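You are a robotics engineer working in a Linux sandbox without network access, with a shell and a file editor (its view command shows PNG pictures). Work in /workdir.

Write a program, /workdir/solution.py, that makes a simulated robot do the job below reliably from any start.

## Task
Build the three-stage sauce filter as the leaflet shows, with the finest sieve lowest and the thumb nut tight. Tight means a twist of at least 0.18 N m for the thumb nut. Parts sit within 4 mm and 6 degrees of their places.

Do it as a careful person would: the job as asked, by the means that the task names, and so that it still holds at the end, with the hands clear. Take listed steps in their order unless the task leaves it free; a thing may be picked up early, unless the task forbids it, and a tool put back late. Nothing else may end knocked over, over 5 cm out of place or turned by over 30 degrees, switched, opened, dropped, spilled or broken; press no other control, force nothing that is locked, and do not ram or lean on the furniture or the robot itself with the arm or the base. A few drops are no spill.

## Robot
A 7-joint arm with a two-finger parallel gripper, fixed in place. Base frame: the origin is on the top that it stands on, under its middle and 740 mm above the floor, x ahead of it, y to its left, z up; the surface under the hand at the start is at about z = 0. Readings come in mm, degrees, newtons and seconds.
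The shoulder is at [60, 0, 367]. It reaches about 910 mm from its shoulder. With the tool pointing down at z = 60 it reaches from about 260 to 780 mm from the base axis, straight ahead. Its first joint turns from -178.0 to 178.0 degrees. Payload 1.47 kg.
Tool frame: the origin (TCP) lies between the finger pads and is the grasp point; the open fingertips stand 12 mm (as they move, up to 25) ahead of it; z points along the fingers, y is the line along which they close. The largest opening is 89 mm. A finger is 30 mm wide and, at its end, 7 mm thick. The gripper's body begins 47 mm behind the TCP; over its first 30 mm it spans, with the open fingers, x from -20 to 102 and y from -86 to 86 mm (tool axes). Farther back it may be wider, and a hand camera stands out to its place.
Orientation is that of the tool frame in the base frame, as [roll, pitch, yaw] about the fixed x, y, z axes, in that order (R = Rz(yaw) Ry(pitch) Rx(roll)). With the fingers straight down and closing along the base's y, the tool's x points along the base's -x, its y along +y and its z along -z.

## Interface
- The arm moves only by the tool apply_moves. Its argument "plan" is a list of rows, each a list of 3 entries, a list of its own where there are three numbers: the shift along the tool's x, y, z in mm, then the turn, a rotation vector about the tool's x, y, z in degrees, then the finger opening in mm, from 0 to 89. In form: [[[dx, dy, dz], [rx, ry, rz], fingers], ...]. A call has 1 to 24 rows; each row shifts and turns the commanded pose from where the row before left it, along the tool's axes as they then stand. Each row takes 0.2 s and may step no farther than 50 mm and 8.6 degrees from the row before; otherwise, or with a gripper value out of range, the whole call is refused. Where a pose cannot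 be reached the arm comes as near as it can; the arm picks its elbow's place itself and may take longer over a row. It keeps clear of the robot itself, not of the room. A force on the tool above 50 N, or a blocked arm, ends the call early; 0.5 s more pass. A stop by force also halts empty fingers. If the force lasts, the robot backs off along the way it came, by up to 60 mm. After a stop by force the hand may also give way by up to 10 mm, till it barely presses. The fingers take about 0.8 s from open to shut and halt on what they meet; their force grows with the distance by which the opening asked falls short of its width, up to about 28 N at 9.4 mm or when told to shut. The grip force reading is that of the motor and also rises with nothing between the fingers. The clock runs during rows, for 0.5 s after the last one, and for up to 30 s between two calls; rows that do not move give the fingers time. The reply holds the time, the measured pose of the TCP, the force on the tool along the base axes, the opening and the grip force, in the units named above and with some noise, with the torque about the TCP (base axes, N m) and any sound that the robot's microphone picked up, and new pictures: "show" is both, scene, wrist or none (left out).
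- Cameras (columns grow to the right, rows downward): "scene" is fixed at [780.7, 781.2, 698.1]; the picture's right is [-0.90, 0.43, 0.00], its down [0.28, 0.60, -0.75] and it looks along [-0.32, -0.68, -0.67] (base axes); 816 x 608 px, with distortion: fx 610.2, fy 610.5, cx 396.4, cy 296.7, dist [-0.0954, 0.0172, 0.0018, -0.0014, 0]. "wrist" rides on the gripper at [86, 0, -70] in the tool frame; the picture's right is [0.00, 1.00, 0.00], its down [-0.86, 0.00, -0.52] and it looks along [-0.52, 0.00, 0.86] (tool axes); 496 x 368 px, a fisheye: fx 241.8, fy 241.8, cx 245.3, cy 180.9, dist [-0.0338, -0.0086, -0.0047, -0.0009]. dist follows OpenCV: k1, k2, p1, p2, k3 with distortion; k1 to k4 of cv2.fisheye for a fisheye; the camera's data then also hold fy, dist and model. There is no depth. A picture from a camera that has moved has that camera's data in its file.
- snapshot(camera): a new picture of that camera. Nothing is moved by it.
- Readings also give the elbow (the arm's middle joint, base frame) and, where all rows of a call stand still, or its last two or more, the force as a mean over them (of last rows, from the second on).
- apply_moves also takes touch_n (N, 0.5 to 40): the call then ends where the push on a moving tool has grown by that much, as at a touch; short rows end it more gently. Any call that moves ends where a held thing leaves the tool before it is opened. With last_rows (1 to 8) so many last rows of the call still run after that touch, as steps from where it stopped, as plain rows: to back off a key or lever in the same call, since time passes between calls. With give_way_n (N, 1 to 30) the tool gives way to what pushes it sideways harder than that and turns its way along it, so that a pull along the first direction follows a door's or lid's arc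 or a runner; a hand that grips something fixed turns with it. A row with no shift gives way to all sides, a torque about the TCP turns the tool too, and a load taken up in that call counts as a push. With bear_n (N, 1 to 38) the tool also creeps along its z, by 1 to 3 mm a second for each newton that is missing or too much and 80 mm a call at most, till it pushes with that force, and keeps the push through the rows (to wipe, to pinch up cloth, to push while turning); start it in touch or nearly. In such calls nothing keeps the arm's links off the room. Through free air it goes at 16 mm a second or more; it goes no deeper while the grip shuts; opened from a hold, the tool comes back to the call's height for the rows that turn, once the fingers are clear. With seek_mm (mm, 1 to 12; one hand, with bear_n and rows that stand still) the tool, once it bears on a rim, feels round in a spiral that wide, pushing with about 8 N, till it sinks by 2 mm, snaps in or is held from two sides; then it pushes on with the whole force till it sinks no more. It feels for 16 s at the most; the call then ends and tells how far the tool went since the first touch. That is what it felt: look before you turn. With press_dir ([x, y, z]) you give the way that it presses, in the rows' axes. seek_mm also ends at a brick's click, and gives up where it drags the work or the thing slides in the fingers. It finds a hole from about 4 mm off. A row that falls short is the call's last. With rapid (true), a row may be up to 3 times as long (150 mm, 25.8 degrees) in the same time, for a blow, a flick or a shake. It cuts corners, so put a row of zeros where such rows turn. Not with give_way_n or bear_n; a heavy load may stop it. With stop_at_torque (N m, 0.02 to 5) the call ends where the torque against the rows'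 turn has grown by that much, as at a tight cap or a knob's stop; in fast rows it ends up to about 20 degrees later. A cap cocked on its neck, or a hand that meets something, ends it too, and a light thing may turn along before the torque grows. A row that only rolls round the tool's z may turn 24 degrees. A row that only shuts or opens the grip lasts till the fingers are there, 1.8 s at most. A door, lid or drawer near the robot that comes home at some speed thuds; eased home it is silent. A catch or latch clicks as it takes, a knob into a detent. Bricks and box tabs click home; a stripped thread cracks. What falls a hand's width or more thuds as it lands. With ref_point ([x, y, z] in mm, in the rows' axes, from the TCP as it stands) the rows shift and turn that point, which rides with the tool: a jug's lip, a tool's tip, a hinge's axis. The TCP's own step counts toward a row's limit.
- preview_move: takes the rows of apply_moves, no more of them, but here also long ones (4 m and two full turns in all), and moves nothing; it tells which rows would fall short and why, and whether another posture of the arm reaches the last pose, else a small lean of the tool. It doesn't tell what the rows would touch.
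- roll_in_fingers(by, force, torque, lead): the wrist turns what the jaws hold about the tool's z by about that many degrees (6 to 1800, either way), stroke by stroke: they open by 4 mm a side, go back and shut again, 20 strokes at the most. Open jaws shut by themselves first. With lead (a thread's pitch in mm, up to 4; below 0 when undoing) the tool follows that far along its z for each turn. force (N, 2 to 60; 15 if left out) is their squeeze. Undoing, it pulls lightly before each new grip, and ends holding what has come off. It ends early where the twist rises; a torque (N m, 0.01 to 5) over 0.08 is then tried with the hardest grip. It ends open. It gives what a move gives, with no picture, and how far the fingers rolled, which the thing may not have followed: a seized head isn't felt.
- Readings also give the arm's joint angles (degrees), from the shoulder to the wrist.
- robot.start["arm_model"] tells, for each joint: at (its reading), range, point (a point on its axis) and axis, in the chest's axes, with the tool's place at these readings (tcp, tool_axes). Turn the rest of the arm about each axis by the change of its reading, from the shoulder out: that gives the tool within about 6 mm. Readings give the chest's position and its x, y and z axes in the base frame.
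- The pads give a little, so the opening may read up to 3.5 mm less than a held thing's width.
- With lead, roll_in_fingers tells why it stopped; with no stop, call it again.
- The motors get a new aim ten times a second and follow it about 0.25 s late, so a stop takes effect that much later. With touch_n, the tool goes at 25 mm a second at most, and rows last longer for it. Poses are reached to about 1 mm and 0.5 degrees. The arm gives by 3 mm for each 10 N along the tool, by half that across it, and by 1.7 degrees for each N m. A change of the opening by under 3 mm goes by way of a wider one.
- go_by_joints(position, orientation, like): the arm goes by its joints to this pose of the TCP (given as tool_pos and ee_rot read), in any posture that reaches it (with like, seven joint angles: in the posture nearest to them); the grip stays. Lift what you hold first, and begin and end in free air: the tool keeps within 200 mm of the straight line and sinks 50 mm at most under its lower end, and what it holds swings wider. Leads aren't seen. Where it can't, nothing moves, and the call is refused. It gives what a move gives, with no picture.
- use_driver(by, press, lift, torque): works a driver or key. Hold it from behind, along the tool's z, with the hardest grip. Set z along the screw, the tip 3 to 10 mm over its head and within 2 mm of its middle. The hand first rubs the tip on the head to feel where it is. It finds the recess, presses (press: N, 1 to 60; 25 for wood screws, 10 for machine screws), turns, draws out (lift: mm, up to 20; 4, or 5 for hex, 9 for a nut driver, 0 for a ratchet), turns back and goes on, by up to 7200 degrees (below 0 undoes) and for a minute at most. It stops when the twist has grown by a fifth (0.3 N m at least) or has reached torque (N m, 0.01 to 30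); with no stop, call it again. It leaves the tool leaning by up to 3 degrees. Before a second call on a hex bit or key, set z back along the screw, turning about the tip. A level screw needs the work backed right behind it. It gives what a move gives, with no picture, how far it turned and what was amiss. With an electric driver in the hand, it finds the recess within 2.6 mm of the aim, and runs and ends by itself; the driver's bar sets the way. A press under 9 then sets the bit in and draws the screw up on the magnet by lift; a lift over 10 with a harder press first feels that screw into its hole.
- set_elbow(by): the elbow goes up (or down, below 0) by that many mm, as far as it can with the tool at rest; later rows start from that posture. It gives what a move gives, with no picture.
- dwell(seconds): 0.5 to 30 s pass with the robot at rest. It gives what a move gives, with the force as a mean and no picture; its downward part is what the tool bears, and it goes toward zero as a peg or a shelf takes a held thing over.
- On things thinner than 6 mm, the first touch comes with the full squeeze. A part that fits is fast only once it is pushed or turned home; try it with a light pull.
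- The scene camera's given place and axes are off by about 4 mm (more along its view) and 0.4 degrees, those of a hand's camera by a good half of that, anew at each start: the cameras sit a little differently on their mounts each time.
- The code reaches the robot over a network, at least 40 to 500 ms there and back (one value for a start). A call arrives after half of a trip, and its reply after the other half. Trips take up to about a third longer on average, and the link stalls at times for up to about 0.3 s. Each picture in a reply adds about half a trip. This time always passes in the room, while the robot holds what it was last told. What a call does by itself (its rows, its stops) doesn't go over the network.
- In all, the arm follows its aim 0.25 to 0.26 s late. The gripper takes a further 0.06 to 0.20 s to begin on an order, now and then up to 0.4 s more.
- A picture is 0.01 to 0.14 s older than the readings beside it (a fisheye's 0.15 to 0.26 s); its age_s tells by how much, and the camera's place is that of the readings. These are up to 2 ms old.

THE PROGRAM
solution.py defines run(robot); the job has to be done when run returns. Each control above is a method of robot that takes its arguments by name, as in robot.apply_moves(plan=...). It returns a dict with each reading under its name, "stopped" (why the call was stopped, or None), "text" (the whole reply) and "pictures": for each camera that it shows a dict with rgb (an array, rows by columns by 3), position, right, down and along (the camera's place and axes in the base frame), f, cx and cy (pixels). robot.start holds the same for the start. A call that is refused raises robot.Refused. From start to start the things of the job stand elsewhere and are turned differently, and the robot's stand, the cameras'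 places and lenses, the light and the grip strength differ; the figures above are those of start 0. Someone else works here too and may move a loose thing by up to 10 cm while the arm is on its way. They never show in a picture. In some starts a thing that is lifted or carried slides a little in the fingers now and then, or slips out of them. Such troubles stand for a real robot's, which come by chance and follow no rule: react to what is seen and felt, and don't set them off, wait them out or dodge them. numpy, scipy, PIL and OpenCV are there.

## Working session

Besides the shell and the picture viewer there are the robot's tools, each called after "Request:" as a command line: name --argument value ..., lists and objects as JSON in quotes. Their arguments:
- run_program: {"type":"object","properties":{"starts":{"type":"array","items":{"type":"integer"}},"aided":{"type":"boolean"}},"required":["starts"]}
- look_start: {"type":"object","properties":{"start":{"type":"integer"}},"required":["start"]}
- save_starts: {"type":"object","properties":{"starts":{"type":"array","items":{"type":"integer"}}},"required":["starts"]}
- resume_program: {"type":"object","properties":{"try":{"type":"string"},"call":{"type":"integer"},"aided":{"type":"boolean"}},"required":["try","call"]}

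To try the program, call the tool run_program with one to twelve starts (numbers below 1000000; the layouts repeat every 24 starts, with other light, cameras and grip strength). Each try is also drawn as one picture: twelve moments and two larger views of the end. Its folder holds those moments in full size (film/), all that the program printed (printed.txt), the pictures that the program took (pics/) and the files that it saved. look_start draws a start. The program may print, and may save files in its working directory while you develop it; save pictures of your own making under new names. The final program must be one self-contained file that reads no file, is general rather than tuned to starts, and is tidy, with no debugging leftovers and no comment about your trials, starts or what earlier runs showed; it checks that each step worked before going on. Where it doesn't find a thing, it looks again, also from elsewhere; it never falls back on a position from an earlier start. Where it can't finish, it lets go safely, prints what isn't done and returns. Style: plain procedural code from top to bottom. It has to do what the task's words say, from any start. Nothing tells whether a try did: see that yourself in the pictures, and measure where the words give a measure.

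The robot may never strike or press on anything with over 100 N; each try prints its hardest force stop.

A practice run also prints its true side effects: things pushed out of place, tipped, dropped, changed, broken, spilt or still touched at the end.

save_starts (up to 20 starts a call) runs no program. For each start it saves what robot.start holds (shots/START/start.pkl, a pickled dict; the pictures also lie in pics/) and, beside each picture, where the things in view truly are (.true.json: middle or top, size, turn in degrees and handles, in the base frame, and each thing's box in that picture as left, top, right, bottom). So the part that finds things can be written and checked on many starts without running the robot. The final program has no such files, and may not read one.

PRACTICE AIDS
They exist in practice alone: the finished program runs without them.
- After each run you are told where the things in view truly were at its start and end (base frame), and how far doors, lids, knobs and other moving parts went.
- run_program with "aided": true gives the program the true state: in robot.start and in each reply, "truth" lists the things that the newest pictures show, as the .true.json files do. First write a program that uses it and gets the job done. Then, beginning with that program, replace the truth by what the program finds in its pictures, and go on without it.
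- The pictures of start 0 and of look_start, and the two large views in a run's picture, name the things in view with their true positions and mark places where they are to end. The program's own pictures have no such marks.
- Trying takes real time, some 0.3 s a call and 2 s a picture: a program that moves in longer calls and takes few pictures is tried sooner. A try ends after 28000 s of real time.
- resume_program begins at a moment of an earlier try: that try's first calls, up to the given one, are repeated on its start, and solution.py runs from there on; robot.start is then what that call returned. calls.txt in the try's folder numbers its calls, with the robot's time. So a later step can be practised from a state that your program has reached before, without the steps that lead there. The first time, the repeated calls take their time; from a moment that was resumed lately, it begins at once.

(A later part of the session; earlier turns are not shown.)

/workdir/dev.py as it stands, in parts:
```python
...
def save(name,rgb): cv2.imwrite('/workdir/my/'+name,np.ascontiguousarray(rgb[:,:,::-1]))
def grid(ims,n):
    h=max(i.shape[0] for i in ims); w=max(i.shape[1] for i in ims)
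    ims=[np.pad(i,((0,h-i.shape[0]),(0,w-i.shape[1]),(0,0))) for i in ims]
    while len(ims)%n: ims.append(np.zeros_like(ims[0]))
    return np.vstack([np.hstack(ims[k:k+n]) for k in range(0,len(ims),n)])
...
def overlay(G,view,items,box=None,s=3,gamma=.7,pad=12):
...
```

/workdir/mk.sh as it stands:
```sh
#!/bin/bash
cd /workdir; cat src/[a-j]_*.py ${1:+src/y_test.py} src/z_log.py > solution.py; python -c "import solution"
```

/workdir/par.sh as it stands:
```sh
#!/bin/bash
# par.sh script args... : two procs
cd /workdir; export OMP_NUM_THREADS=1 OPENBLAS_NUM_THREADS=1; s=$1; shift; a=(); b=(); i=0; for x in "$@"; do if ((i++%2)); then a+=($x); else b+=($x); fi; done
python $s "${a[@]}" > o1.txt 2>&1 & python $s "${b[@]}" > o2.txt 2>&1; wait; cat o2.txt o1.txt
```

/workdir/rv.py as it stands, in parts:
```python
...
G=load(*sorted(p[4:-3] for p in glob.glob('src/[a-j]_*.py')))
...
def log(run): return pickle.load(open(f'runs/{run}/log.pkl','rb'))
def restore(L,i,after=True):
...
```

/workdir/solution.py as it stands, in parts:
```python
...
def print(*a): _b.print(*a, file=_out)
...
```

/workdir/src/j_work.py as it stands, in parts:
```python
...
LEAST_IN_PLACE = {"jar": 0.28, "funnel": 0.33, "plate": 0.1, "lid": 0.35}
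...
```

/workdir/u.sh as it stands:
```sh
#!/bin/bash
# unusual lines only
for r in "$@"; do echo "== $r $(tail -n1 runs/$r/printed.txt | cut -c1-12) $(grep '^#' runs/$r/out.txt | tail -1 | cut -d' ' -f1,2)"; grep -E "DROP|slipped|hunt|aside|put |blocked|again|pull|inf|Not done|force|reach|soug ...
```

```bash
cd /workdir && ./u.sh 020_start160 020_start163 | cut -c1-3500
```

```text
== 020_start160 cpu 1463.0 f #287 t1579
9 t18 aside0 funnel 10.80 [475,239,10] 0.0@92|20 t70 DROP funnel 115.00 [355,201,218] 104.9@100|SLIP funnel|29 t89 hunt funnel 0.28 [476,239,45] 177.0@-110|35 t125 hunt funnel 0.28 [476,239,45] 177.0@-110|35 t125 aside0 lid 9.05 [346,-66,10] 0.0@-164|45 t194 DROP lid 90.00 [351,221,113] 99.9@100|SLIP lid|53 t208 hunt lid 0.46 [297,106,25] 178.5@76|53 t208 aside0 plate 9.96 [260,-143,10] 0.0@-26|66 t276 DROP plate 90.00 [351,298,112] 100.1@-100|66 t276 route  -5.96 |SLIP plate|75 t295 hunt plate 0.56 [358,380,0] 0.4@-47|75 t295 aside0 red 12.40 [191,-41,10] 0.0@64|84 t343 DROP red 30.00 [312,258,87] 60.0@-20|SLIP red|91 t357 hunt red 0.54 [324,248,0] 0.9@51|91 t357 aside90 funnel 40.88 [475,238,61] 180.0@81|93 t391 aside0 funnel 10.75 [476,242,10] 0.0@-129|100 t434 hunt funnel 0.13 [473,238,6] 11.5@-64|106 t464 hunt funnel 0.21 [474,239,45] 176.6@-38|112 t498 hunt funnel 0.21 [474,239,45] 176.6@-38|118 t532 hunt funnel 0.27 [786,589,27] 93.4@141|118 t532 plan funnel inf |122 t558 hunt funnel 0.24 [642,594,8] 47.3@45|128 t589 hunt funnel 0.24 [642,594,8] 47.3@45|134 t628 hunt funnel 0.24 [642,594,8] 47.3@45|134 t628 plan funnel inf |138 t662 hunt funnel 0.41 [761,614,28] 89.2@147|138 t662 plan funnel inf |143 t690 hunt funnel 0.33 [766,604,36] 89.6@150|143 t690 plan funnel inf |148 t713 hunt funnel 0.23 [805,586,32] 90.4@145|154 t743 hunt funnel 0.23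 [805,586,32] 90.4@145|160 t779 hunt funnel 0.23 [805,586,32] 90.4@145|166 t807 hunt funnel 0.26 [786,590,26] 92.9@142|166 t807 plan funnel inf |170 t838 hunt funnel 0.20 [808,573,38] 88.3@146|176 t867 hunt funnel 0.22 [474,240,46] 175.5@-58|182 t905 hunt funnel 0.22 [474,240,46] 175.5@-58|188 t940 hunt funnel 0.24 [787,590,26] 93.0@143|188 t940 plan funnel inf |192 t975 hunt funnel 0.30 [856,502,30] 90.4@131|198 t1004 hunt funnel 0.30 [856,502,30] 90.4@131|198 t1004 plan funnel inf |202 t1040 hunt funnel 0.19 [647,588,7] 46.3@45|208 t1067 hunt funnel 0.21 [474,239,45] 177.3@-23|214 t1105 hunt funnel 0.21 [474,239,45] 177.3@-23|220 t1142 hunt funnel 0.21 [474,239,45] 177.3@-23|220 t1142 aside90 funnel 40.16 [476,239,63] 180.0@123|222 t1175 aside0 funnel 10.71 [476,242,10] 0.0@-133|229 t1220 hunt funnel 0.10 [472,245,-3] 9.2@-62|235 t1250 hunt funnel 0.16 [475,240,46] 175.2@-72|241 t1288 hunt funnel 0.16 [475,240,46] 175.2@-72|247 t1327 hunt funnel 0.16 [785,588,27] 93.0@141|253 t1366 hunt funnel 0.12 [476,243,-3] 6.3@-92|259 t1404 hunt funnel 0.12 [746,323,3] 22.9@145|265 t1443 hunt funnel 0.26 [787,590,26] 92.4@141|265 t1443 plan funnel inf |269 t1477 hunt funnel 0.19 [604,671,2] 56.2@148|275 t1505 hunt funnel 0.19 [604,671,2] 56.2@148|281 t1545 hunt funnel 0.19 [604,671,2] 56.2@148|287 t1579 hunt funnel 0.24 [785,588,28] 93.0@141|Not done: the funnel could not be taken. Still to fit: jar,sleeve,arm,nut,funnel,blue,yell
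== 020_start163 cpu 1022.8 f #173 t868
9 t19 aside0 yellow 10.17 [279,56,10] 0.0@-150|SLIP yellow|23 t78 hunt yellow 0.55 [271,261,-1] 0.2@178|23 t78 aside0 funnel 8.40 [732,221,-0] 0.0@51|33 t118 DROP funnel 105.00 [394,203,167] 94.9@100|SLIP funnel|42 t135 hunt funnel 0.42 [389,251,4] 55.9@-40|42 t135 aside0 plate 9.05 [281,-225,0] 0.0@-10|52 t188 DROP plate 105.00 [298,-329,170] 105.0@60|52 t188 route  -2.61 |SLIP plate|61 t208 hunt plate 0.57 [299,-338,1] 0.2@178|61 t208 aside0 jar 9.59 [643,404,10] 0.0@15|72 t252 DROP jar 105.00 [223,95,181] 125.1@60|72 t252 route  -3.81 |SLIP jar|80 t271 hunt jar 0.47 [148,36,27] 89.7@-60|80 t271 aside90 nut 28.75 [570,140,10] 68.4@-153|90 t331 put nut 0.00 [274,150,16] 89.9@-15|97 t345 hunt nut 0.48 [274,150,17] 92.8@-14|97 t345 plan jar inf |102 t382 hunt jar 0.31 [146,35,26] 89.8@-58|102 t382 plan jar inf |106 t417 hunt jar 0.31 [146,35,26] 89.8@-58|106 t417 plan jar inf |111 t454 hunt jar 0.31 [146,35,26] 89.6@-58|111 t454 plan jar inf |116 t490 hunt jar 0.28 [146,35,26] 89.9@-58|122 t509 hunt jar 0.29 [146,35,26] 90.4@-59|122 t509 plan jar inf |126 t546 hunt jar 0.30 [146,35,26] 89.8@-58|132 t571 hunt jar 0.30 [146,35,26] 89.8@-58|132 t571 plan jar inf |136 t607 hunt jar 0.29 [146,35,26] 89.6@-58|142 t629 hunt jar 0.30 [147,35,26] 90.0@-59|142 t629 plan jar inf |146 t666 hunt jar 0.30 [146,35,26] 89.8@-58|152 t688 hunt jar 0.30 [146,35,26] 89.8@-58|152 t688 plan jar inf |156 t725 hunt jar 0.31 [147,35,26] 89.4@-58|156 t725 plan jar inf |160 t761 hunt jar 0.30 [146,35,26] 89.9@-57|160 t761 plan jar inf |165 t797 hunt jar 0.31 [146,35,26] 89.9@-58|165 t797 plan jar inf |169 t833 hunt jar 0.31 [146,35,26] 90.0@-58|169 t833 plan jar inf |173 t868 hunt jar 0.30 [146,35,26] 89.7@-58|Not done: the jar could not be taken. Still to fit: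 jar,sleeve,arm,nut,funnel,blue,yellow,
```

```bash
cd /workdir && cat > t62.py <<'E'
from rv import *
import re
ORDER=G['ORDER']; bad=[]; n=0
for run in sys.argv[1:]:
    L=log(run); txt=open(f'runs/{run}/out.txt').read(); seen={}
    for m in re.finditer(r'#(\d+) t\d+ level (\w+)',txt): seen[m[2]]=int(m[1])
    for k,name in enumerate(ORDER):
        for tag,src in (('on',name),('off',ORDER[k-1] if k else None)):
            if src not in seen: continue
            i=seen[src]; restore(L,i)
            if 'wrist' not in L[i][2].get('pictures',{}): continue
            if tag=='on':
                if name in G['fitted']: G['fitted'].remove(name)
            elif src not in G['fitted']: continue
            n+=1
            if G['sits'](name,[G['wrist_view'](L[i][2])])!=(tag=='on'): bad.append(f'{run[-3:]} {name} {tag}')
print(n,bad)
E
./par.sh t62.py $(ls runs | grep -E '^0(17|18|19|20)_'); ./mk.sh; grep -c _drop solution.py
```

```text
446 []
475 ['158 lid on']
0
```

Request:
run_program --starts '[165,166,167,168,169,170,171,172,173,174,175,176]'

```text
start 165: the program ran to its end; ended at 594 s after 196 calls; force stops 0; side effects: none; picture: runs/021_start165/film.png
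truly, at the start (base frame, mm): sieve stand middle [424.0, 65.0, 65.0], turned -137.0 degrees; catch jar middle [722.0, 223.0, 32.0], turned -143.0 degrees; long sleeve middle [522.0, 170.0, 51.0], turned 57.0 degrees; ring arm middle [649.0, 265.0, 23.0], turned 135.0 degrees; steel funnel middle [488.0, 243.0, 38.0], turned -135.0 degrees; fine blue sieve middle [200.0, 81.0, 13.0], turned 60.0 degrees; medium yellow sieve middle [249.0, -242.0, 14.0], turned 179.0 degrees; coarse red sieve middle [202.0, -39.0, 23.0], turned -135.0 degrees; feed cup middle [203.0, -172.0, 32.0], turned -135.0 degrees; splash plate middle [256.0, -96.0, 26.0], turned -65.0 degrees; feed cup lid middle [306.0, 11.0, 24.0], turned -90.0 degrees; thumb nut middle [578.0, 91.0, 15.0], turned 108.0 degrees; filter leaflet middle [593.0, -113.0, 133.0], turned -140.0 degrees; funnel board middle [587.0, 264.0, 23.0], turned -135.0 degrees; sieve board middle [240.0, -78.0, 5.0], turned -135.0 degrees
truly, at the end (base frame, mm): sieve stand middle [424.0, 65.0, 65.0], turned -137.0 degrees; catch jar middle [403.0, 87.0, 45.0], turned 170.0 degrees; long sleeve middle [460.0, 27.0, 54.0], turned 40.0 degrees; ring arm middle [425.0, 64.0, 108.0], turned -137.0 degrees; steel funnel middle [404.0, 86.0, 95.0], turned -135.0 degrees; fine blue sieve middle [403.0, 86.0, 126.0], turned 89.0 degrees; medium yellow sieve middle [404.0, 87.0, 144.0], turned -123.0 degrees; coarse red sieve middle [405.0, 87.0, 162.0], turned -107.0 degrees; feed cup middle [405.0, 87.0, 189.0], turned -91.0 degrees; feed cup lid middle [406.0, 86.0, 217.0], turned -76.0 degrees; thumb nut middle [460.0, 27.0, 132.0], turned 0.0 degrees; filter leaflet middle [593.0, -113.0, 133.0], turned -140.0 degrees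; sieve board middle [240.0, -78.0, 5.0], turned -135.0 degrees; funnel board middle [587.0, 264.0, 23.0], turned -135.0 degrees
cpu 127.8 fitted 11 The filter is built and the thumb nut is tight.

start 166: the program ran to its end; ended at 663 s after 205 calls; force stops 0; side effects: none; picture: runs/021_start166/film.png
truly, at the start (base frame, mm): sieve stand middle [500.0, 154.0, 65.0], turned -131.0 degrees; catch jar middle [679.0, 439.0, 42.0], turned -135.0 degrees; long sleeve middle [615.0, 375.0, 51.0], turned -135.0 degrees; ring arm middle [712.0, 333.0, 23.0], turned 135.0 degrees; steel funnel middle [561.0, 262.0, 36.0], turned 48.0 degrees; fine blue sieve middle [210.0, -30.0, 23.0], turned -135.0 degrees; medium yellow sieve middle [340.0, 102.0, 23.0], turned -135.0 degrees; coarse red sieve middle [281.0, 30.0, 23.0], turned 37.0 degrees; feed cup middle [302.0, -145.0, 32.0], turned 68.0 degrees; splash plate middle [403.0, -66.0, 22.0], turned -125.0 degrees; feed cup lid middle [438.0, 25.0, 24.0], turned 105.0 degrees; thumb nut middle [639.0, 159.0, 15.0], turned -157.0 degrees; filter leaflet middle [644.0, -46.0, 133.0], turned -139.0 degrees; sieve board middle [314.0, -3.0, 5.0], turned -135.0 degrees
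truly, at the end (base frame, mm): sieve stand middle [500.0, 152.0, 65.0], turned -133.0 degrees; catch jar middle [478.0, 174.0, 45.0], turned -151.0 degrees; long sleeve middle [539.0, 116.0, 54.0], turned -162.0 degrees; ring arm middle [501.0, 152.0, 108.0], turned -133.0 degrees; steel funnel middle [479.0, 174.0, 95.0], turned 80.0 degrees; fine blue sieve middle [478.0, 174.0, 126.0], turned -103.0 degrees; medium yellow sieve middle [478.0, 173.0, 144.0], turned -121.0 degrees; coarse red sieve middle [478.0, 173.0, 162.0], turned 55.0 degrees; feed cup middle [477.0, 172.0, 189.0], turned 115.0 degrees; feed cup lid middle [477.0, 172.0, 217.0], turned 108.0 degrees; thumb nut middle [539.0, 117.0, 132.0], turned 107.0 degrees; filter leaflet middle [644.0, -46.0, 133.0], turned -139.0 degrees; funnel board middle [650.0, 333.0, 23.0], turned -135.0 degrees; sieve board middle [314.0, -3.0, 5.0], turned -135.0 degrees
cpu 177.4 fitted 11 The filter is built and the thumb nut is tight.

start 167: the program ran to its end; ended at 606 s after 206 calls; force stops 0; side effects: none; picture: runs/021_start167/film.png
truly, at the start (base frame, mm): sieve stand middle [492.0, -159.0, 65.0], turned 129.0 degrees; catch jar middle [198.0, 42.0, 42.0], turned -45.0 degrees; long sleeve middle [406.0, 85.0, 41.0], turned -155.0 degrees; ring arm middle [271.0, 162.0, 23.0], turned -149.0 degrees; steel funnel middle [325.0, -85.0, 38.0], turned -45.0 degrees; fine blue sieve middle [670.0, -307.0, 23.0], turned 151.0 degrees; medium yellow sieve middle [539.0, -299.0, 23.0], turned -45.0 degrees; coarse red sieve middle [588.0, -382.0, 23.0], turned -25.0 degrees; feed cup middle [737.0, -363.0, 32.0], turned -45.0 degrees; splash plate middle [797.0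, -309.0, 20.0], turned 91.0 degrees; feed cup lid middle [606.0, -231.0, 24.0], turned -45.0 degrees; thumb nut middle [421.0, 8.0, 22.0], turned 70.0 degrees
truly, at the end (base frame, mm): sieve stand middle [492.0, -159.0, 65.0], turned 129.0 degrees; catch jar middle [514.0, -140.0, 45.0], turned -66.0 degrees; long sleeve middle [451.0, -192.0, 54.0], turned 153.0 degrees; ring arm middle [491.0, -160.0, 108.0], turned 128.0 degrees; steel funnel middle [517.0, -141.0, 95.0], turned -36.0 degrees; fine blue sieve middle [516.0, -141.0, 126.0], turned 160.0 degrees; medium yellow sieve middle [516.0, -140.0, 144.0], turned -21.0 degrees; coarse red sieve middle [515.0, -140.0, 162.0], turned -5.0 degrees; feed cup middle [515.0, -141.0, 189.0], turned -38.0 degrees; feed cup lid middle [515.0, -140.0, 217.0], turned -52.0 degrees; thumb nut middle [451.0, -192.0, 132.0], turned 111.0 degrees; filter leaflet middle [693.0, 34.0, 133.0], turned -47.0 degrees; sieve board middle [643.0, -325.0, 5.0], turned -45.0 degrees; funnel board middle [304.0, 14.0, 23.0], turned -45.0 degrees
cpu 125.7 fitted 11 The red slipped out of the fingers.|The filter is built and the thumb nut is tight.

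start 168: the program ran to its end; ended at 923 s after 289 calls; force stops 0; side effects: none; picture: runs/021_start168/film.png
truly, at the start (base frame, mm): sieve stand middle [501.0, 168.0, 65.0], turned -134.0 degrees; catch jar middle [685.0, 431.0, 42.0], turned -136.0 degrees; long sleeve middle [484.0, 361.0, 41.0], turned -40.0 degrees; ring arm middle [717.0, 325.0, 23.0], turned 134.0 degrees; steel funnel middle [556.0, 306.0, 38.0], turned -136.0 degrees; fine blue sieve middle [272.0, 2.0, 23.0], turned -44.0 degrees; medium yellow sieve middle [375.0, 67.0, 23.0], turned 87.0 degrees; coarse red sieve middle [255.0, 144.0, 13.0], turned -54.0 degrees; feed cup middle [336.0, -162.0, 22.0], turned -62.0 degrees; splash plate middle [262.0, -108.0, 26.0], turned -107.0 degrees; feed cup lid middle [474.0, 12.0, 20.0], turned 65.0 degrees; thumb nut middle [588.0, 230.0, 22.0], turned -20.0 degrees; filter leaflet middle [708.0, -20.0, 133.0], turned -133.0 degrees; sieve board middle [311.0, -7.0, 5.0], turned -135.0 degrees
truly, at the end (base frame, mm): sieve stand middle [502.0, 168.0, 65.0], turned -135.0 degrees; catch jar middle [480.0, 189.0, 45.0], turned -120.0 degrees; long sleeve middle [540.0, 131.0, 54.0], turned -70.0 degrees; ring arm middle [503.0, 168.0, 108.0], turned -135.0 degrees; steel funnel middle [480.0, 190.0, 95.0], turned -119.0 degrees; fine blue sieve middle [479.0, 190.0, 126.0], turned -29.0 degrees; medium yellow sieve middle [479.0, 189.0, 144.0], turned 103.0 degrees; coarse red sieve middle [479.0, 189.0, 162.0], turned -83.0 degrees; feed cup middle [480.0, 189.0, 189.0], turned -15.0 degrees; splash plate middle [480.0, 188.0, 191.0], turned -61.0 degrees; feed cup lid middle [474.0, 12.0, 20.0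], turned 65.0 degrees; thumb nut middle [539.0, 131.0, 132.0], turned 29.0 degrees; sieve board middle [311.0, -7.0, 5.0], turned -135.0 degrees; filter leaflet middle [708.0, -20.0, 133.0], turned -133.0 degrees
cpu 343.1 fitted 9 Not done: the plate could not be taken. Still to fit: plate, lid.

start 169: the program ran to its end; ended at 580 s after 183 calls; force stops 0; side effects: none; picture: runs/021_start169/film.png
truly, at the start (base frame, mm): sieve stand middle [513.0, 182.0, 65.0], turned -136.0 degrees; catch jar middle [803.0, 289.0, 32.0], turned 82.0 degrees; long sleeve middle [650.0, 410.0, 51.0], turned -135.0 degrees; ring arm middle [747.0, 369.0, 23.0], turned 135.0 degrees; steel funnel middle [595.0, 280.0, 36.0], turned 178.0 degrees; fine blue sieve middle [298.0, 69.0, 23.0], turned -44.0 degrees; medium yellow sieve middle [378.0, 134.0, 23.0], turned -136.0 degrees; coarse red sieve middle [357.0, -141.0, 13.0], turned 14.0 degrees; feed cup middle [296.0, -81.0, 32.0], turned 37.0 degrees; splash plate middle [397.0, -42.0, 26.0], turned 23.0 degrees; feed cup lid middle [472.0, 29.0, 24.0], turned 89.0 degrees; thumb nut middle [696.0, 256.0, 22.0], turned -89.0 degrees; sieve board middle [349.0, 30.0, 5.0], turned -136.0 degrees; filter leaflet middle [718.0, -17.0, 133.0], turned -131.0 degrees; funnel board middle [686.0, 368.0, 23.0], turned -135.0 degrees
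truly, at the end (base frame, mm): sieve stand middle [514.0, 176.0, 65.0], turned -140.0 degrees; catch jar middle [495.0, 200.0, 45.0], turned 106.0 degrees; long sleeve middle [549.0, 136.0, 54.0], turned -153.0 degrees; ring arm middle [515.0, 176.0, 108.0], turned -140.0 degrees; steel funnel middle [497.0, 200.0, 95.0], turned 169.0 degrees; fine blue sieve middle [496.0, 200.0, 126.0], turned -33.0 degrees; medium yellow sieve middle [497.0, 200.0, 144.0], turned -126.0 degrees; coarse red sieve middle [497.0, 200.0, 162.0], turned 85.0 degrees; feed cup middle [498.0, 200.0, 189.0], turned 78.0 degrees; feed cup lid middle [498.0, 199.0, 217.0], turned 113.0 degrees; thumb nut middle [548.0, 136.0, 132.0], turned -147.0 degrees; filter leaflet middle [718.0, -17.0, 133.0], turned -131.0 degrees; sieve board middle [349.0, 30.0, 5.0], turned -136.0 degrees; funnel board middle [686.0, 368.0, 23.0], turned -135.0 degrees
cpu 118.9 fitted 11 The filter is built and the thumb nut is tight.

start 170: the program ran to its end; ended at 620 s after 184 calls; force stops 0; side effects: none; picture: runs/021_start170/film.png
truly, at the start (base frame, mm): sieve stand middle [489.0, 156.0, 65.0], turned -126.0 degrees; catch jar middle [679.0, 439.0, 42.0], turned -135.0 degrees; long sleeve middle [615.0, 375.0, 51.0], turned -135.0 degrees; ring arm middle [777.0, 314.0, 22.0], turned -139.0 degrees; steel funnel middle [551.0, 311.0, 38.0], turned -135.0 degrees; fine blue sieve middle [247.0, -84.0, 23.0], turned -110.0 degrees; medium yellow sieve middle [257.0, 134.0, 13.0], turned 146.0 degrees; coarse red sieve middle [279.0, 38.0, 23.0], turned -135.0 degrees; feed cup middle [340.0, -150.0, 23.0], turned 18.0 degrees; splash plate middle [374.0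, 94.0, 26.0], turned -148.0 degrees; feed cup lid middle [453.0, 14.0, 24.0], turned -35.0 degrees; thumb nut middle [659.0, 224.0, 22.0], turned -80.0 degrees; filter leaflet middle [674.0, -39.0, 133.0], turned -139.0 degrees; sieve board middle [318.0, 0.0, 5.0], turned -135.0 degrees; funnel board middle [650.0, 333.0, 23.0], turned -135.0 degrees
truly, at the end (base frame, mm): sieve stand middle [489.0, 155.0, 65.0], turned -126.0 degrees; catch jar middle [464.0, 174.0, 45.0], turned -126.0 degrees; long sleeve middle [531.0, 125.0, 54.0], turned -129.0 degrees; ring arm middle [490.0, 155.0, 108.0], turned -127.0 degrees; steel funnel middle [465.0, 174.0, 95.0], turned -141.0 degrees; fine blue sieve middle [466.0, 174.0, 126.0], turned -73.0 degrees; medium yellow sieve middle [466.0, 174.0, 144.0], turned -175.0 degrees; coarse red sieve middle [466.0, 174.0, 162.0], turned -111.0 degrees; feed cup middle [466.0, 174.0, 189.0], turned 72.0 degrees; feed cup lid middle [466.0, 174.0, 217.0], turned -11.0 degrees; thumb nut middle [532.0, 124.0, 132.0], turned -132.0 degrees; filter leaflet middle [674.0, -39.0, 133.0], turned -139.0 degrees; sieve board middle [318.0, 0.0, 5.0], turned -135.0 degrees; funnel board middle [650.0, 333.0, 23.0], turned -135.0 degrees
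cpu 107.5 fitted 11 The filter is built and the thumb nut is tight.

start 171: the program ran to its end; ended at 665 s after 192 calls; force stops 0; side effects: none; picture: runs/021_start171/film.png
truly, at the start (base frame, mm): sieve stand middle [450.0, 133.0, 65.0], turned -132.0 degrees; catch jar middle [637.0, 400.0, 42.0], turned -137.0 degrees; long sleeve middle [624.0, 208.0, 51.0], turned 153.0 degrees; ring arm middle [719.0, 242.0, 21.0], turned 37.0 degrees; steel funnel middle [506.0, 278.0, 38.0], turned -137.0 degrees; fine blue sieve middle [219.0, -18.0, 23.0], turned 60.0 degrees; medium yellow sieve middle [327.0, 37.0, 23.0], turned -45.0 degrees; coarse red sieve middle [211.0, 108.0, 13.0], turned 105.0 degrees; feed cup middle [306.0, -201.0, 22.0], turned 52.0 degrees; splash plate middle [304.0, -71.0, 26.0], turned -135.0 degrees; feed cup lid middle [411.0, -33.0, 24.0], turned 29.0 degrees; thumb nut middle [536.0, 192.0, 22.0], turned -19.0 degrees; sieve board middle [276.0, -42.0, 5.0], turned -135.0 degrees; filter leaflet middle [629.0, -78.0, 133.0], turned -127.0 degrees; funnel board middle [605.0, 295.0, 23.0], turned -137.0 degrees
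truly, at the end (base frame, mm): sieve stand middle [450.0, 131.0, 65.0], turned -133.0 degrees; catch jar middle [427.0, 152.0, 45.0], turned -151.0 degrees; long sleeve middle [488.0, 94.0, 54.0], turned 131.0 degrees; ring arm middle [451.0, 131.0, 108.0], turned -133.0 degrees; steel funnel middle [427.0, 154.0, 95.0], turned 134.0 degrees; fine blue sieve middle [426.0, 154.0, 126.0], turned 77.0 degrees; medium yellow sieve middle [426.0, 155.0, 144.0], turned -44.0 degrees; coarse red sieve middle [426.0, 155.0, 162.0], turned 91.0 degrees; feed cup middle [426.0, 156.0, 189.0], turned 112.0 degrees; feed cup lid middle [426.0, 156.0, 217.0], turned 60.0 degrees; thumb nut middle [488.0, 95.0, 132.0], turned 26.0 degrees; filter leaflet middle [629.0, -78.0, 133.0], turned -127.0 degrees; funnel board middle [605.0, 295.0, 23.0], turned -137.0 degrees; sieve board middle [276.0, -42.0, 5.0], turned -135.0 degrees
cpu 111.2 fitted 11 The filter is built and the thumb nut is tight.

start 172: the program ran to its end; ended at 574 s after 195 calls; force stops 0; side effects: none; picture: runs/021_start172/film.png
truly, at the start (base frame, mm): sieve stand middle [266.0, -349.0, 65.0], turned -90.0 degrees; catch jar middle [187.0, -2.0, 42.0], turned -88.0 degrees; long sleeve middle [158.0, -293.0, 13.0], turned 178.0 degrees; ring arm middle [375.0, -48.0, 19.0], turned 117.0 degrees; steel funnel middle [194.0, -182.0, 38.0], turned -88.0 degrees; fine blue sieve middle [170.0, -678.0, 23.0], turned -90.0 degrees; medium yellow sieve middle [170.0, -492.0, 23.0], turned -90.0 degrees; coarse red sieve middle [148.0, -581.0, 23.0], turned -70.0 degrees; feed cup middle [303.0, -614.0, 32.0], turned 150.0 degrees; splash plate middle [360.0, -707.0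, 16.0], turned -42.0 degrees; feed cup lid middle [300.0, -487.0, 24.0], turned 52.0 degrees; thumb nut middle [324.0, -183.0, 22.0], turned 41.0 degrees; funnel board middle [246.0, -94.0, 23.0], turned -88.0 degrees; filter leaflet middle [501.0, -352.0, 133.0], turned -87.0 degrees
truly, at the end (base frame, mm): sieve stand middle [266.0, -349.0, 65.0], turned -90.0 degrees; catch jar middle [236.0, -348.0, 45.0], turned -177.0 degrees; long sleeve middle [318.0, -349.0, 54.0], turned 40.0 degrees; ring arm middle [267.0, -348.0, 108.0], turned -90.0 degrees; steel funnel middle [236.0, -348.0, 95.0], turned -74.0 degrees; fine blue sieve middle [236.0, -348.0, 126.0], turned 178.0 degrees; medium yellow sieve middle [235.0, -348.0, 144.0], turned -75.0 degrees; coarse red sieve middle [235.0, -349.0, 162.0], turned -42.0 degrees; feed cup middle [235.0, -348.0, 189.0], turned 148.0 degrees; feed cup lid middle [235.0, -348.0, 217.0], turned 66.0 degrees; thumb nut middle [319.0, -348.0, 132.0], turned 104.0 degrees; filter leaflet middle [501.0, -352.0, 133.0], turned -87.0 degrees; sieve board middle [225.0, -585.0, 5.0], turned -90.0 degrees; funnel board middle [246.0, -94.0, 23.0], turned -88.0 degrees
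cpu 119.4 fitted 11 The filter is built and the thumb nut is tight.

start 173: the program ran to its end; ended at 586 s after 187 calls; force stops 0; side effects: none; picture: runs/021_start173/film.png
truly, at the start (base frame, mm): sieve stand middle [507.0, -133.0, 65.0], turned -35.0 degrees; catch jar middle [198.0, 42.0, 42.0], turned -45.0 degrees; long sleeve middle [471.0, 15.0, 41.0], turned -144.0 degrees; ring arm middle [303.0, 76.0, 23.0], turned -135.0 degrees; steel funnel middle [404.0, -50.0, 36.0], turned -45.0 degrees; fine blue sieve middle [670.0, -430.0, 23.0], turned -45.0 degrees; medium yellow sieve middle [496.0, -383.0, 13.0], turned -162.0 degrees; coarse red sieve middle [604.0, -364.0, 23.0], turned -45.0 degrees; feed cup middle [810.0, -298.0, 22.0], turned -123.0 degrees; splash plate middle [672.0, -297.0, 26.0], turned -45.0 degrees; feed cup lid middle [608.0, -243.0, 24.0], turned 88.0 degrees; thumb nut middle [665.0, -180.0, 12.0], turned 108.0 degrees; funnel board middle [304.0, 14.0, 23.0], turned -45.0 degrees; filter leaflet middle [643.0, 87.0, 133.0], turned -49.0 degrees
truly, at the end (base frame, mm): sieve stand middle [507.0, -132.0, 65.0], turned -34.0 degrees; catch jar middle [489.0, -156.0, 45.0], turned -92.0 degrees; long sleeve middle [536.0, -88.0, 54.0], turned -147.0 degrees; ring arm middle [508.0, -131.0, 108.0], turned -34.0 degrees; steel funnel middle [491.0, -157.0, 95.0], turned -48.0 degrees; fine blue sieve middle [490.0, -157.0, 126.0], turned -19.0 degrees; medium yellow sieve middle [490.0, -156.0, 144.0], turned -137.0 degrees; coarse red sieve middle [491.0, -156.0, 162.0], turned -19.0 degrees; feed cup middle [491.0, -155.0, 189.0], turned -7.0 degrees; feed cup lid middle [492.0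, -156.0, 217.0], turned 84.0 degrees; thumb nut middle [536.0, -88.0, 132.0], turned -107.0 degrees; filter leaflet middle [643.0, 87.0, 133.0], turned -49.0 degrees; sieve board middle [643.0, -325.0, 5.0], turned -45.0 degrees; funnel board middle [304.0, 14.0, 23.0], turned -45.0 degrees
cpu 103.4 fitted 11 The filter is built and the thumb nut is tight.

start 174: the program ran to its end; ended at 626 s after 212 calls; force stops 0; side effects: none; picture: runs/021_start174/film.png
truly, at the start (base frame, mm): sieve stand middle [536.0, 202.0, 65.0], turned -140.0 degrees; catch jar middle [714.0, 474.0, 42.0], turned -135.0 degrees; long sleeve middle [704.0, 222.0, 41.0], turned 116.0 degrees; ring arm middle [747.0, 369.0, 23.0], turned 135.0 degrees; steel funnel middle [587.0, 347.0, 38.0], turned -135.0 degrees; fine blue sieve middle [240.0, -31.0, 23.0], turned -123.0 degrees; medium yellow sieve middle [307.0, 94.0, 23.0], turned 130.0 degrees; coarse red sieve middle [389.0, -141.0, 13.0], turned -9.0 degrees; feed cup middle [319.0, -83.0, 32.0], turned -123.0 degrees; splash plate middle [422.0, -19.0, 26.0], turned 29.0 degrees; feed cup lid middle [421.0, 72.0, 24.0], turned -123.0 degrees; thumb nut middle [506.0, 59.0, 15.0], turned 4.0 degrees; sieve board middle [337.0, 16.0, 5.0], turned -123.0 degrees
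truly, at the end (base frame, mm): sieve stand middle [537.0, 202.0, 65.0], turned -140.0 degrees; catch jar middle [516.0, 226.0, 45.0], turned -140.0 degrees; long sleeve middle [570.0, 162.0, 54.0], turned 112.0 degrees; ring arm middle [537.0, 201.0, 108.0], turned -140.0 degrees; steel funnel middle [518.0, 225.0, 95.0], turned -141.0 degrees; fine blue sieve middle [518.0, 226.0, 126.0], turned -128.0 degrees; medium yellow sieve middle [518.0, 225.0, 144.0], turned 141.0 degrees; coarse red sieve middle [519.0, 225.0, 162.0], turned 44.0 degrees; feed cup middle [519.0, 226.0, 189.0], turned -99.0 degrees; feed cup lid middle [519.0, 225.0, 217.0], turned -128.0 degrees; thumb nut middle [570.0, 161.0, 132.0], turned -44.0 degrees; filter leaflet middle [682.0, -16.0, 133.0], turned -140.0 degrees; funnel board middle [686.0, 368.0, 23.0], turned -135.0 degrees; sieve board middle [337.0, 16.0, 5.0], turned -123.0 degrees
cpu 123.1 fitted 11 The arm slipped out of the fingers.|The filter is built and the thumb nut is tight.

start 175: the program ran to its end; ended at 555 s after 181 calls; force stops 0; side effects: none; picture: runs/021_start175/film.png
truly, at the start (base frame, mm): sieve stand middle [457.0, 145.0, 65.0], turned 48.0 degrees; catch jar middle [643.0, 403.0, 42.0], turned -135.0 degrees; long sleeve middle [652.0, 170.0, 41.0], turned 100.0 degrees; ring arm middle [742.0, 262.0, 20.0], turned 125.0 degrees; steel funnel middle [516.0, 276.0, 38.0], turned -135.0 degrees; fine blue sieve middle [355.0, -162.0, 13.0], turned 175.0 degrees; medium yellow sieve middle [236.0, 103.0, 13.0], turned -120.0 degrees; coarse red sieve middle [216.0, -6.0, 23.0], turned 1.0 degrees; feed cup middle [204.0, -186.0, 28.0], turned 16.0 degrees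; splash plate middle [288.0, -105.0, 26.0], turned -90.0 degrees; feed cup lid middle [406.0, -55.0, 22.0], turned 151.0 degrees; thumb nut middle [578.0, 200.0, 22.0], turned -135.0 degrees; filter leaflet middle [670.0, -53.0, 133.0], turned -132.0 degrees; sieve board middle [276.0, -42.0, 5.0], turned -135.0 degrees
truly, at the end (base frame, mm): sieve stand middle [457.0, 145.0, 65.0], turned 48.0 degrees; catch jar middle [479.0, 125.0, 45.0], turned -86.0 degrees; long sleeve middle [417.0, 179.0, 54.0], turned 109.0 degrees; ring arm middle [456.0, 145.0, 108.0], turned 48.0 degrees; steel funnel middle [479.0, 125.0, 95.0], turned -178.0 degrees; fine blue sieve middle [478.0, 124.0, 126.0], turned -122.0 degrees; medium yellow sieve middle [479.0, 124.0, 144.0], turned -88.0 degrees; coarse red sieve middle [479.0, 125.0, 162.0], turned 19.0 degrees; feed cup middle [479.0, 125.0, 189.0], turned 64.0 degrees; feed cup lid middle [478.0, 125.0, 217.0], turned -119.0 degrees; thumb nut middle [417.0, 179.0, 132.0], turned -57.0 degrees; filter leaflet middle [670.0, -53.0, 133.0], turned -132.0 degrees; funnel board middle [615.0, 298.0, 23.0], turned -135.0 degrees; sieve board middle [276.0, -42.0, 5.0], turned -135.0 degrees
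cpu 119.6 fitted 11 The filter is built and the thumb nut is tight.

start 176: the program ran to its end; ended at 798 s after 250 calls; force stops 0; side effects: none; picture: runs/021_start176/film.png
truly, at the start (base frame, mm): sieve stand middle [484.0, 238.0, 65.0], turned -132.0 degrees; catch jar middle [679.0, 509.0, 42.0], turned -135.0 degrees; long sleeve middle [580.0, 321.0, 51.0], turned 70.0 degrees; ring arm middle [798.0, 345.0, 18.0], turned 73.0 degrees; steel funnel middle [551.0, 382.0, 38.0], turned -135.0 degrees; fine blue sieve middle [371.0, -74.0, 13.0], turned -59.0 degrees; medium yellow sieve middle [338.0, 168.0, 23.0], turned -135.0 degrees; coarse red sieve middle [265.0, 86.0, 23.0], turned 36.0 degrees; feed cup middle [274.0, -30.0, 32.0], turned -135.0 degrees; splash plate middle [360.0, 53.0, 26.0], turned 90.0 degrees; feed cup lid middle [427.0, 113.0, 24.0], turned 77.0 degrees; thumb nut middle [649.0, 223.0, 17.0], turned 55.0 degrees; sieve board middle [311.0, 64.0, 5.0], turned -135.0 degrees; filter leaflet middle [645.0, 29.0, 133.0], turned -132.0 degrees
truly, at the end (base frame, mm): sieve stand middle [487.0, 235.0, 65.0], turned -138.0 degrees; catch jar middle [467.0, 258.0, 45.0], turned -127.0 degrees; long sleeve middle [522.0, 197.0, 54.0], turned 67.0 degrees; ring arm middle [488.0, 235.0, 108.0], turned -138.0 degrees; steel funnel middle [467.0, 258.0, 95.0], turned -168.0 degrees; fine blue sieve middle [467.0, 258.0, 126.0], turned -15.0 degrees; medium yellow sieve middle [468.0, 258.0, 144.0], turned -138.0 degrees; coarse red sieve middle [468.0, 258.0, 162.0], turned 51.0 degrees; feed cup middle [468.0, 258.0, 189.0], turned -96.0 degrees; feed cup lid middle [467.0, 257.0, 217.0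], turned 108.0 degrees; thumb nut middle [522.0, 196.0, 132.0], turned -39.0 degrees; filter leaflet middle [645.0, 29.0, 133.0], turned -132.0 degrees; funnel board middle [650.0, 403.0, 23.0], turned -135.0 degrees; sieve board middle [311.0, 64.0, 5.0], turned -135.0 degrees
cpu 185.2 fitted 11 REFUSED go_by_joints it found no way there; nothing moved|The filter is built and the thumb nut is tight.
```

```bash
cd /workdir; grep -n "plate" runs/021_start168/out.txt | cut -c1-130 | head -50
```

```text
10:#11 t24 find plate 0.43 [261.5, -107.6, 8.5] tilt 0.5@-7 yaw 0.0
158:#152 t488 plan plate 3.05 [262.7, -106.2, 10.0] tilt 0.0@-48 yaw -0.0
159:#154 t491 track plate 0.47 [261.3, -107.2, 10.0] tilt 0.0@-154 yaw -0.1
160:#155 t495 close plate 0.53 [261.4, -107.6, 10.0] tilt 0.0@-47 yaw -0.6
161:#157 t499 shut plate 12.70 [4.7, 0.0, 37.2] tilt 170.2@-180 yaw -30.4
163:#161 t506 grip plate 0.51 [0.5, -0.1, 0.0] tilt 0.0@-144 yaw 0.0
165:#162 t508 grip plate 0.47 [0.1, -0.0, 0.1] tilt 0.0@-179 yaw 0.0
168:#163 t513 pushed plate 0.45 [-0.3, -0.4, 0.4] tilt 0.4@-110 yaw -90.1
169:#164 t514 eased plate 1.22 [0.1, 1.5, 106.9] tilt 0.4@-110 yaw -90.1
170:#167 t518 level plate 0.31 [-2.4, 3.1, 0.0] tilt 0.0@149 yaw 0.0
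171:#167 t518 free plate 0.32 [-2.6, 2.4, 1.0] tilt 1.6@85 yaw 0.0
172:#170 t522 level plate 0.33 [-2.5, 2.8, 0.0] tilt 0.0@-169 yaw 0.0
173:#170 t522 free plate 0.34 [-2.5, 2.6, 0.6] tilt 0.3@134 yaw 0.0
174:#170 t522 track plate 0.32 [480.1, 187.6, 177.2] tilt 1.0@140 yaw 135.8
175:#170 t522    search plate 0.14 [482.8, 233.8, 6.5] tilt 18.8@-95 yaw -0.6
176:#170 t522 aside0 plate 20.93 [480.1, 187.6, 177.2] tilt 1.0@140 yaw 139.8
177:#172 t544 track plate 0.31 [480.4, 186.6, 176.2] tilt 2.8@100 yaw 139.8
178:#172 t544    search plate 0.17 [488.3, 225.9, 3.9] tilt 8.7@-5 yaw 0.1
179:#172 t544 plan plate inf 
180:#176 t571 hunt plate 0.14 [519.4, 95.8, 5.2] tilt 12.7@59 yaw -0.5
181:#182 t586 hunt plate 0.30 [594.0, 739.1, 15.7] tilt 40.9@134 yaw 7.4
182:#182 t586 plan plate inf 
183:#186 t602 hunt plate 0.19 [484.5, 704.5, 21.4] tilt 122.9@-134 yaw -66.8
184:#192 t616 hunt plate 0.28 [593.1, 739.0, 16.3] tilt 40.4@134 yaw 7.0
185:#192 t616 plan plate inf 
186:#196 t632 hunt plate 0.18 [545.9, 708.9, 22.1] tilt 112.2@-45 yaw 87.1
187:#202 t646 hunt plate 0.29 [594.0, 739.0, 16.2] tilt 40.8@134 yaw 7.2
188:#202 t646 plan plate inf 
189:#206 t661 hunt plate 0.19 [483.9, 705.9, 20.6] tilt 122.8@-133 yaw -66.4
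190:#212 t676 hunt plate 0.30 [593.6, 739.4, 16.0] tilt 40.8@134 yaw 7.4
191:#212 t676 plan plate inf 
192:#216 t692 hunt plate 0.17 [578.5, 741.6, 19.5] tilt 112.5@-46 yaw 60.1
193:#222 t708 hunt plate 0.29 [595.3, 739.9, 16.9] tilt 39.9@132 yaw 6.8
194:#222 t708 plan plate inf 
195:#226 t724 hunt plate 0.18 [485.7, 702.9, 20.8] tilt 121.9@-136 yaw -67.7
196:#232 t740 hunt plate 0.26 [600.6, 736.5, 25.3] tilt 137.3@-45 yaw 73.7
197:#238 t758 hunt plate 0.26 [600.6, 736.5, 25.3] tilt 137.3@-45 yaw 73.7
198:#238 t758 plan plate inf 
199:#242 t773 hunt plate 0.18 [586.9, 745.0, 23.7] tilt 114.6@-46 yaw 61.9
200:#248 t788 hunt plate 0.31 [595.3, 739.1, 17.1] tilt 40.9@134 yaw 7.4
201:#248 t788 plan plate inf 
202:#252 t802 hunt plate 0.21 [578.8, 741.2, 20.3] tilt 113.3@-45 yaw 61.7
203:#258 t818 hunt plate 0.28 [597.1, 738.9, 17.0] tilt 38.7@132 yaw 6.2
204:#258 t818 plan plate inf 
205:#262 t838 hunt plate 0.20 [569.5, 725.7, 31.5] tilt 113.7@-45 yaw 61.9
206:#268 t852 hunt plate 0.32 [595.2, 739.2, 16.9] tilt 40.1@133 yaw 7.1
207:#268 t852 plan plate inf 
208:#272 t867 hunt plate 0.19 [558.3, 720.0, 21.8] tilt 112.5@-44 yaw 87.7
209:#278 t881 hunt plate 0.30 [593.1, 738.9, 15.9] tilt 40.5@134 yaw 7.2
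210:#278 t881 plan plate inf 
```

```bash
cd /workdir && ./u.sh 021_start166 021_start167 021_start171 021_start174 021_start176 | cut -c1-900; grep -c "LEAST_IN_PLACE" src/j_work.py solution.py
```

```text
== 021_start166 cpu 177.4 fi #204 t662
16 t54 hunt nut 0.28 [640,158,-4] 1.7@154|22 t76 hunt nut 0.28 [640,158,-4] 1.7@154|62  ! stopped in row 2: it sank and bears again,or is held from two sides [] [-0,0,0]|65 t236 aside0 nut 12.78 [634,168,10] 63.1@-68|77 t264 put nut 0.00 [397,307,0] 0.1@-58|92 t296 pull nut 5.08 [0,0,6] 0.1@-61
== 021_start167 cpu 125.7 fi #205 t605
50  ! stopped in row 2: it sank and bears again,or is held from two sides [] [0,-0,1]|66 t179 pull nut 7.00 [1,0,7] 0.3@-15|SLIP red|132 t450 hunt red 0.41 [586,-383,9] 2.0@-100|161 t517 aside0 plate 12.81 [793,-312,3] 10.9@47|172 t544 put plate 0.00 [384,-315,-0] 0.2@-158
== 021_start171 cpu 111.2 fi #191 t664
52  ! stopped in row 2: it sank and bears again,or is held from two sides [] [-1,-0,0]|69 t227 pull nut 4.22 [0,-0,6] 0.1@-156|187  ! stopped in row 2: it sank and bears again,or is held from two sides [] [0,0,0]|187 t658 sought lid -1.85 [2,1,-1] 0.3@-5
== 021_start174 cpu 123.1 fi #211 t625
SLIP arm|55 t148 hunt arm 0.71 [689,284,10] 0.7@176|67  ! stopped in row 2: it sank and bears again,or is held from two sides [] [-0,-0,1]|70 t186 aside0 nut 12.70 [497,65,10] 64.2@-32|81 t217 put nut 0.00 [386,311,0] 0.2@36|96 t251 pull nut 6.53 [0,-0,7] 0.3@101
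== 021_start176 cpu 185.2 fi #249 t797
15 t53 hunt cup 0.21 [273,-27,13] 4.4@-56|21 t67 hunt cup 0.26 [267,-30,8] 6.2@-21|27 t81 hunt cup 0.41 [279,-32,-1] 0.1@23|27 t81 aside90 nut 26.43 [640,231,15] 90.9@-39|38 t140 put nut 0.00 [331,347,16] 90.0@0|45 t153 hunt nut 0.47 [331,350,16] 92.1@-1|88  ! stopped in row 2: it sank and bears again,or is held from two sides [] [1,1,-0]|90  ! stopped in row 2: it sank and bears again,or is held from two sides [] [-1,-0,1]|101  ! stopped in row 2: it sank and bears again,or is held from two sides [] [-0,-0,-0]|103  ! stopped in row 2: it sank and bears again,or is held from two sides [] [0,0,-1]|106 t364 aside0 nut 14.50 [331,350,16] 92.8@-0|120 t401 put nut 0.00 [341,345,0] 0.3@83|135 t434 pull nut 5.85 [0,-0,6] 0.4@-136
src/j_work.py:2
solution.py:2
```

```bash
cd /workdir && sed -n 146,175p runs/021_start168/out.txt | cut -c1-110; cat > t63.py <<'E'
from rv import *
L=log('021_start168'); ims=[]
for i in (161,162,167,170):
    restore(L,i); v=G['wrist_view'](L[i][2]); print(i,G['sieve_shows'](v),G['world']['cup'][:3,3].round(1))
    uv=G['edges_in'](dict(v,free=v['free']*0+1),G['FORM']['cup'],G['world']['cup'])[1]; c=(uv.min(0)+uv.max(0))/2; k=np.ptp(uv,axis=0).max()/2+8
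    box=tuple(np.maximum(np.r_[c-k,c+k],0).astype(int))
    ims.append(np.vstack([overlay(G,v,[],box=box,s=280,gamma=.7),overlay(G,v,[(G['FORM'][n],G['world'][n]) for n in ('cup','plate')],box=box,s=280,gamma=.7)]))
save('rv.png',grid(ims,4))
E
python t63.py
```

```text
#140 t466 close cup 0.53 [335.7, -161.1, 0.0] tilt 0.0@-45 yaw 2.3
#142 t471 shut cup 57.70 [1.0, -0.0, 37.3] tilt 179.9@0 yaw -44.9
#143 t473 route  3.00 
#146 t478 grip cup 0.49 [0.1, 0.2, 0.2] tilt 0.2@-73 yaw 0.0
#146 t478 mate red 0.40 [478.0, 190.8, 150.0] tilt 0.0@32 yaw 135.7
#147 t480 grip cup 0.58 [-0.0, 0.1, 0.1] tilt 0.2@-82 yaw 0.0
#147 t480 mate red 0.35 [478.1, 190.6, 150.0] tilt 0.0@27 yaw 135.7
#148  ! stopped in row 11: touch [] [0.0, 1.0, 0.6]
#148 t483 pushed cup 0.47 [-0.5, -0.7, 0.5] tilt 0.2@-65 yaw -89.7
#149 t484 eased cup 1.63 [0.8, -0.1, 99.0] tilt 0.3@-76 yaw -89.7
#152 t488 level cup 0.56 [-0.4, -1.9, 0.0] tilt 0.0@-151 yaw 0.1
#152 t488 free cup 0.57 [-0.3, -1.9, 0.2] tilt 0.3@-166 yaw 0.2
#152 t488 plan plate 3.05 [262.7, -106.2, 10.0] tilt 0.0@-48 yaw -0.0
#154 t491 track plate 0.47 [261.3, -107.2, 10.0] tilt 0.0@-154 yaw -0.1
#155 t495 close plate 0.53 [261.4, -107.6, 10.0] tilt 0.0@-47 yaw -0.6
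#157 t499 shut plate 12.70 [4.7, 0.0, 37.2] tilt 170.2@-180 yaw -30.4
#158 t501 route  0.25 
#161 t506 grip plate 0.51 [0.5, -0.1, 0.0] tilt 0.0@-144 yaw 0.0
#161 t506 mate cup 0.47 [479.8, 192.2, 167.6] tilt 0.0@14 yaw 135.8
#162 t508 grip plate 0.47 [0.1, -0.0, 0.1] tilt 0.0@-179 yaw 0.0
#162 t508 mate cup 0.48 [479.9, 191.5, 167.6] tilt 0.0@20 yaw 135.8
#163  ! stopped in row 17: touch [] [-1.6, 0.2, 0.5]
#163 t513 pushed plate 0.45 [-0.3, -0.4, 0.4] tilt 0.4@-110 yaw -90.1
#164 t514 eased plate 1.22 [0.1, 1.5, 106.9] tilt 0.4@-110 yaw -90.1
#167 t518 level plate 0.31 [-2.4, 3.1, 0.0] tilt 0.0@149 yaw 0.0
#167 t518 free plate 0.32 [-2.6, 2.4, 1.0] tilt 1.6@85 yaw 0.0
#170 t522 level plate 0.33 [-2.5, 2.8, 0.0] tilt 0.0@-169 yaw 0.0
#170 t522 free plate 0.34 [-2.5, 2.6, 0.6] tilt 0.3@134 yaw 0.0
#170 t522 track plate 0.32 [480.1, 187.6, 177.2] tilt 1.0@140 yaw 135.8
#170 t522    search plate 0.14 [482.8, 233.8, 6.5] tilt 18.8@-95 yaw -0.6
161 True [479.8 192.2 167.6]
162 True [479.9 191.5 167.6]
167 True [479.9 191.5 167.6]
170 False [479.9 191.5 167.6]
```

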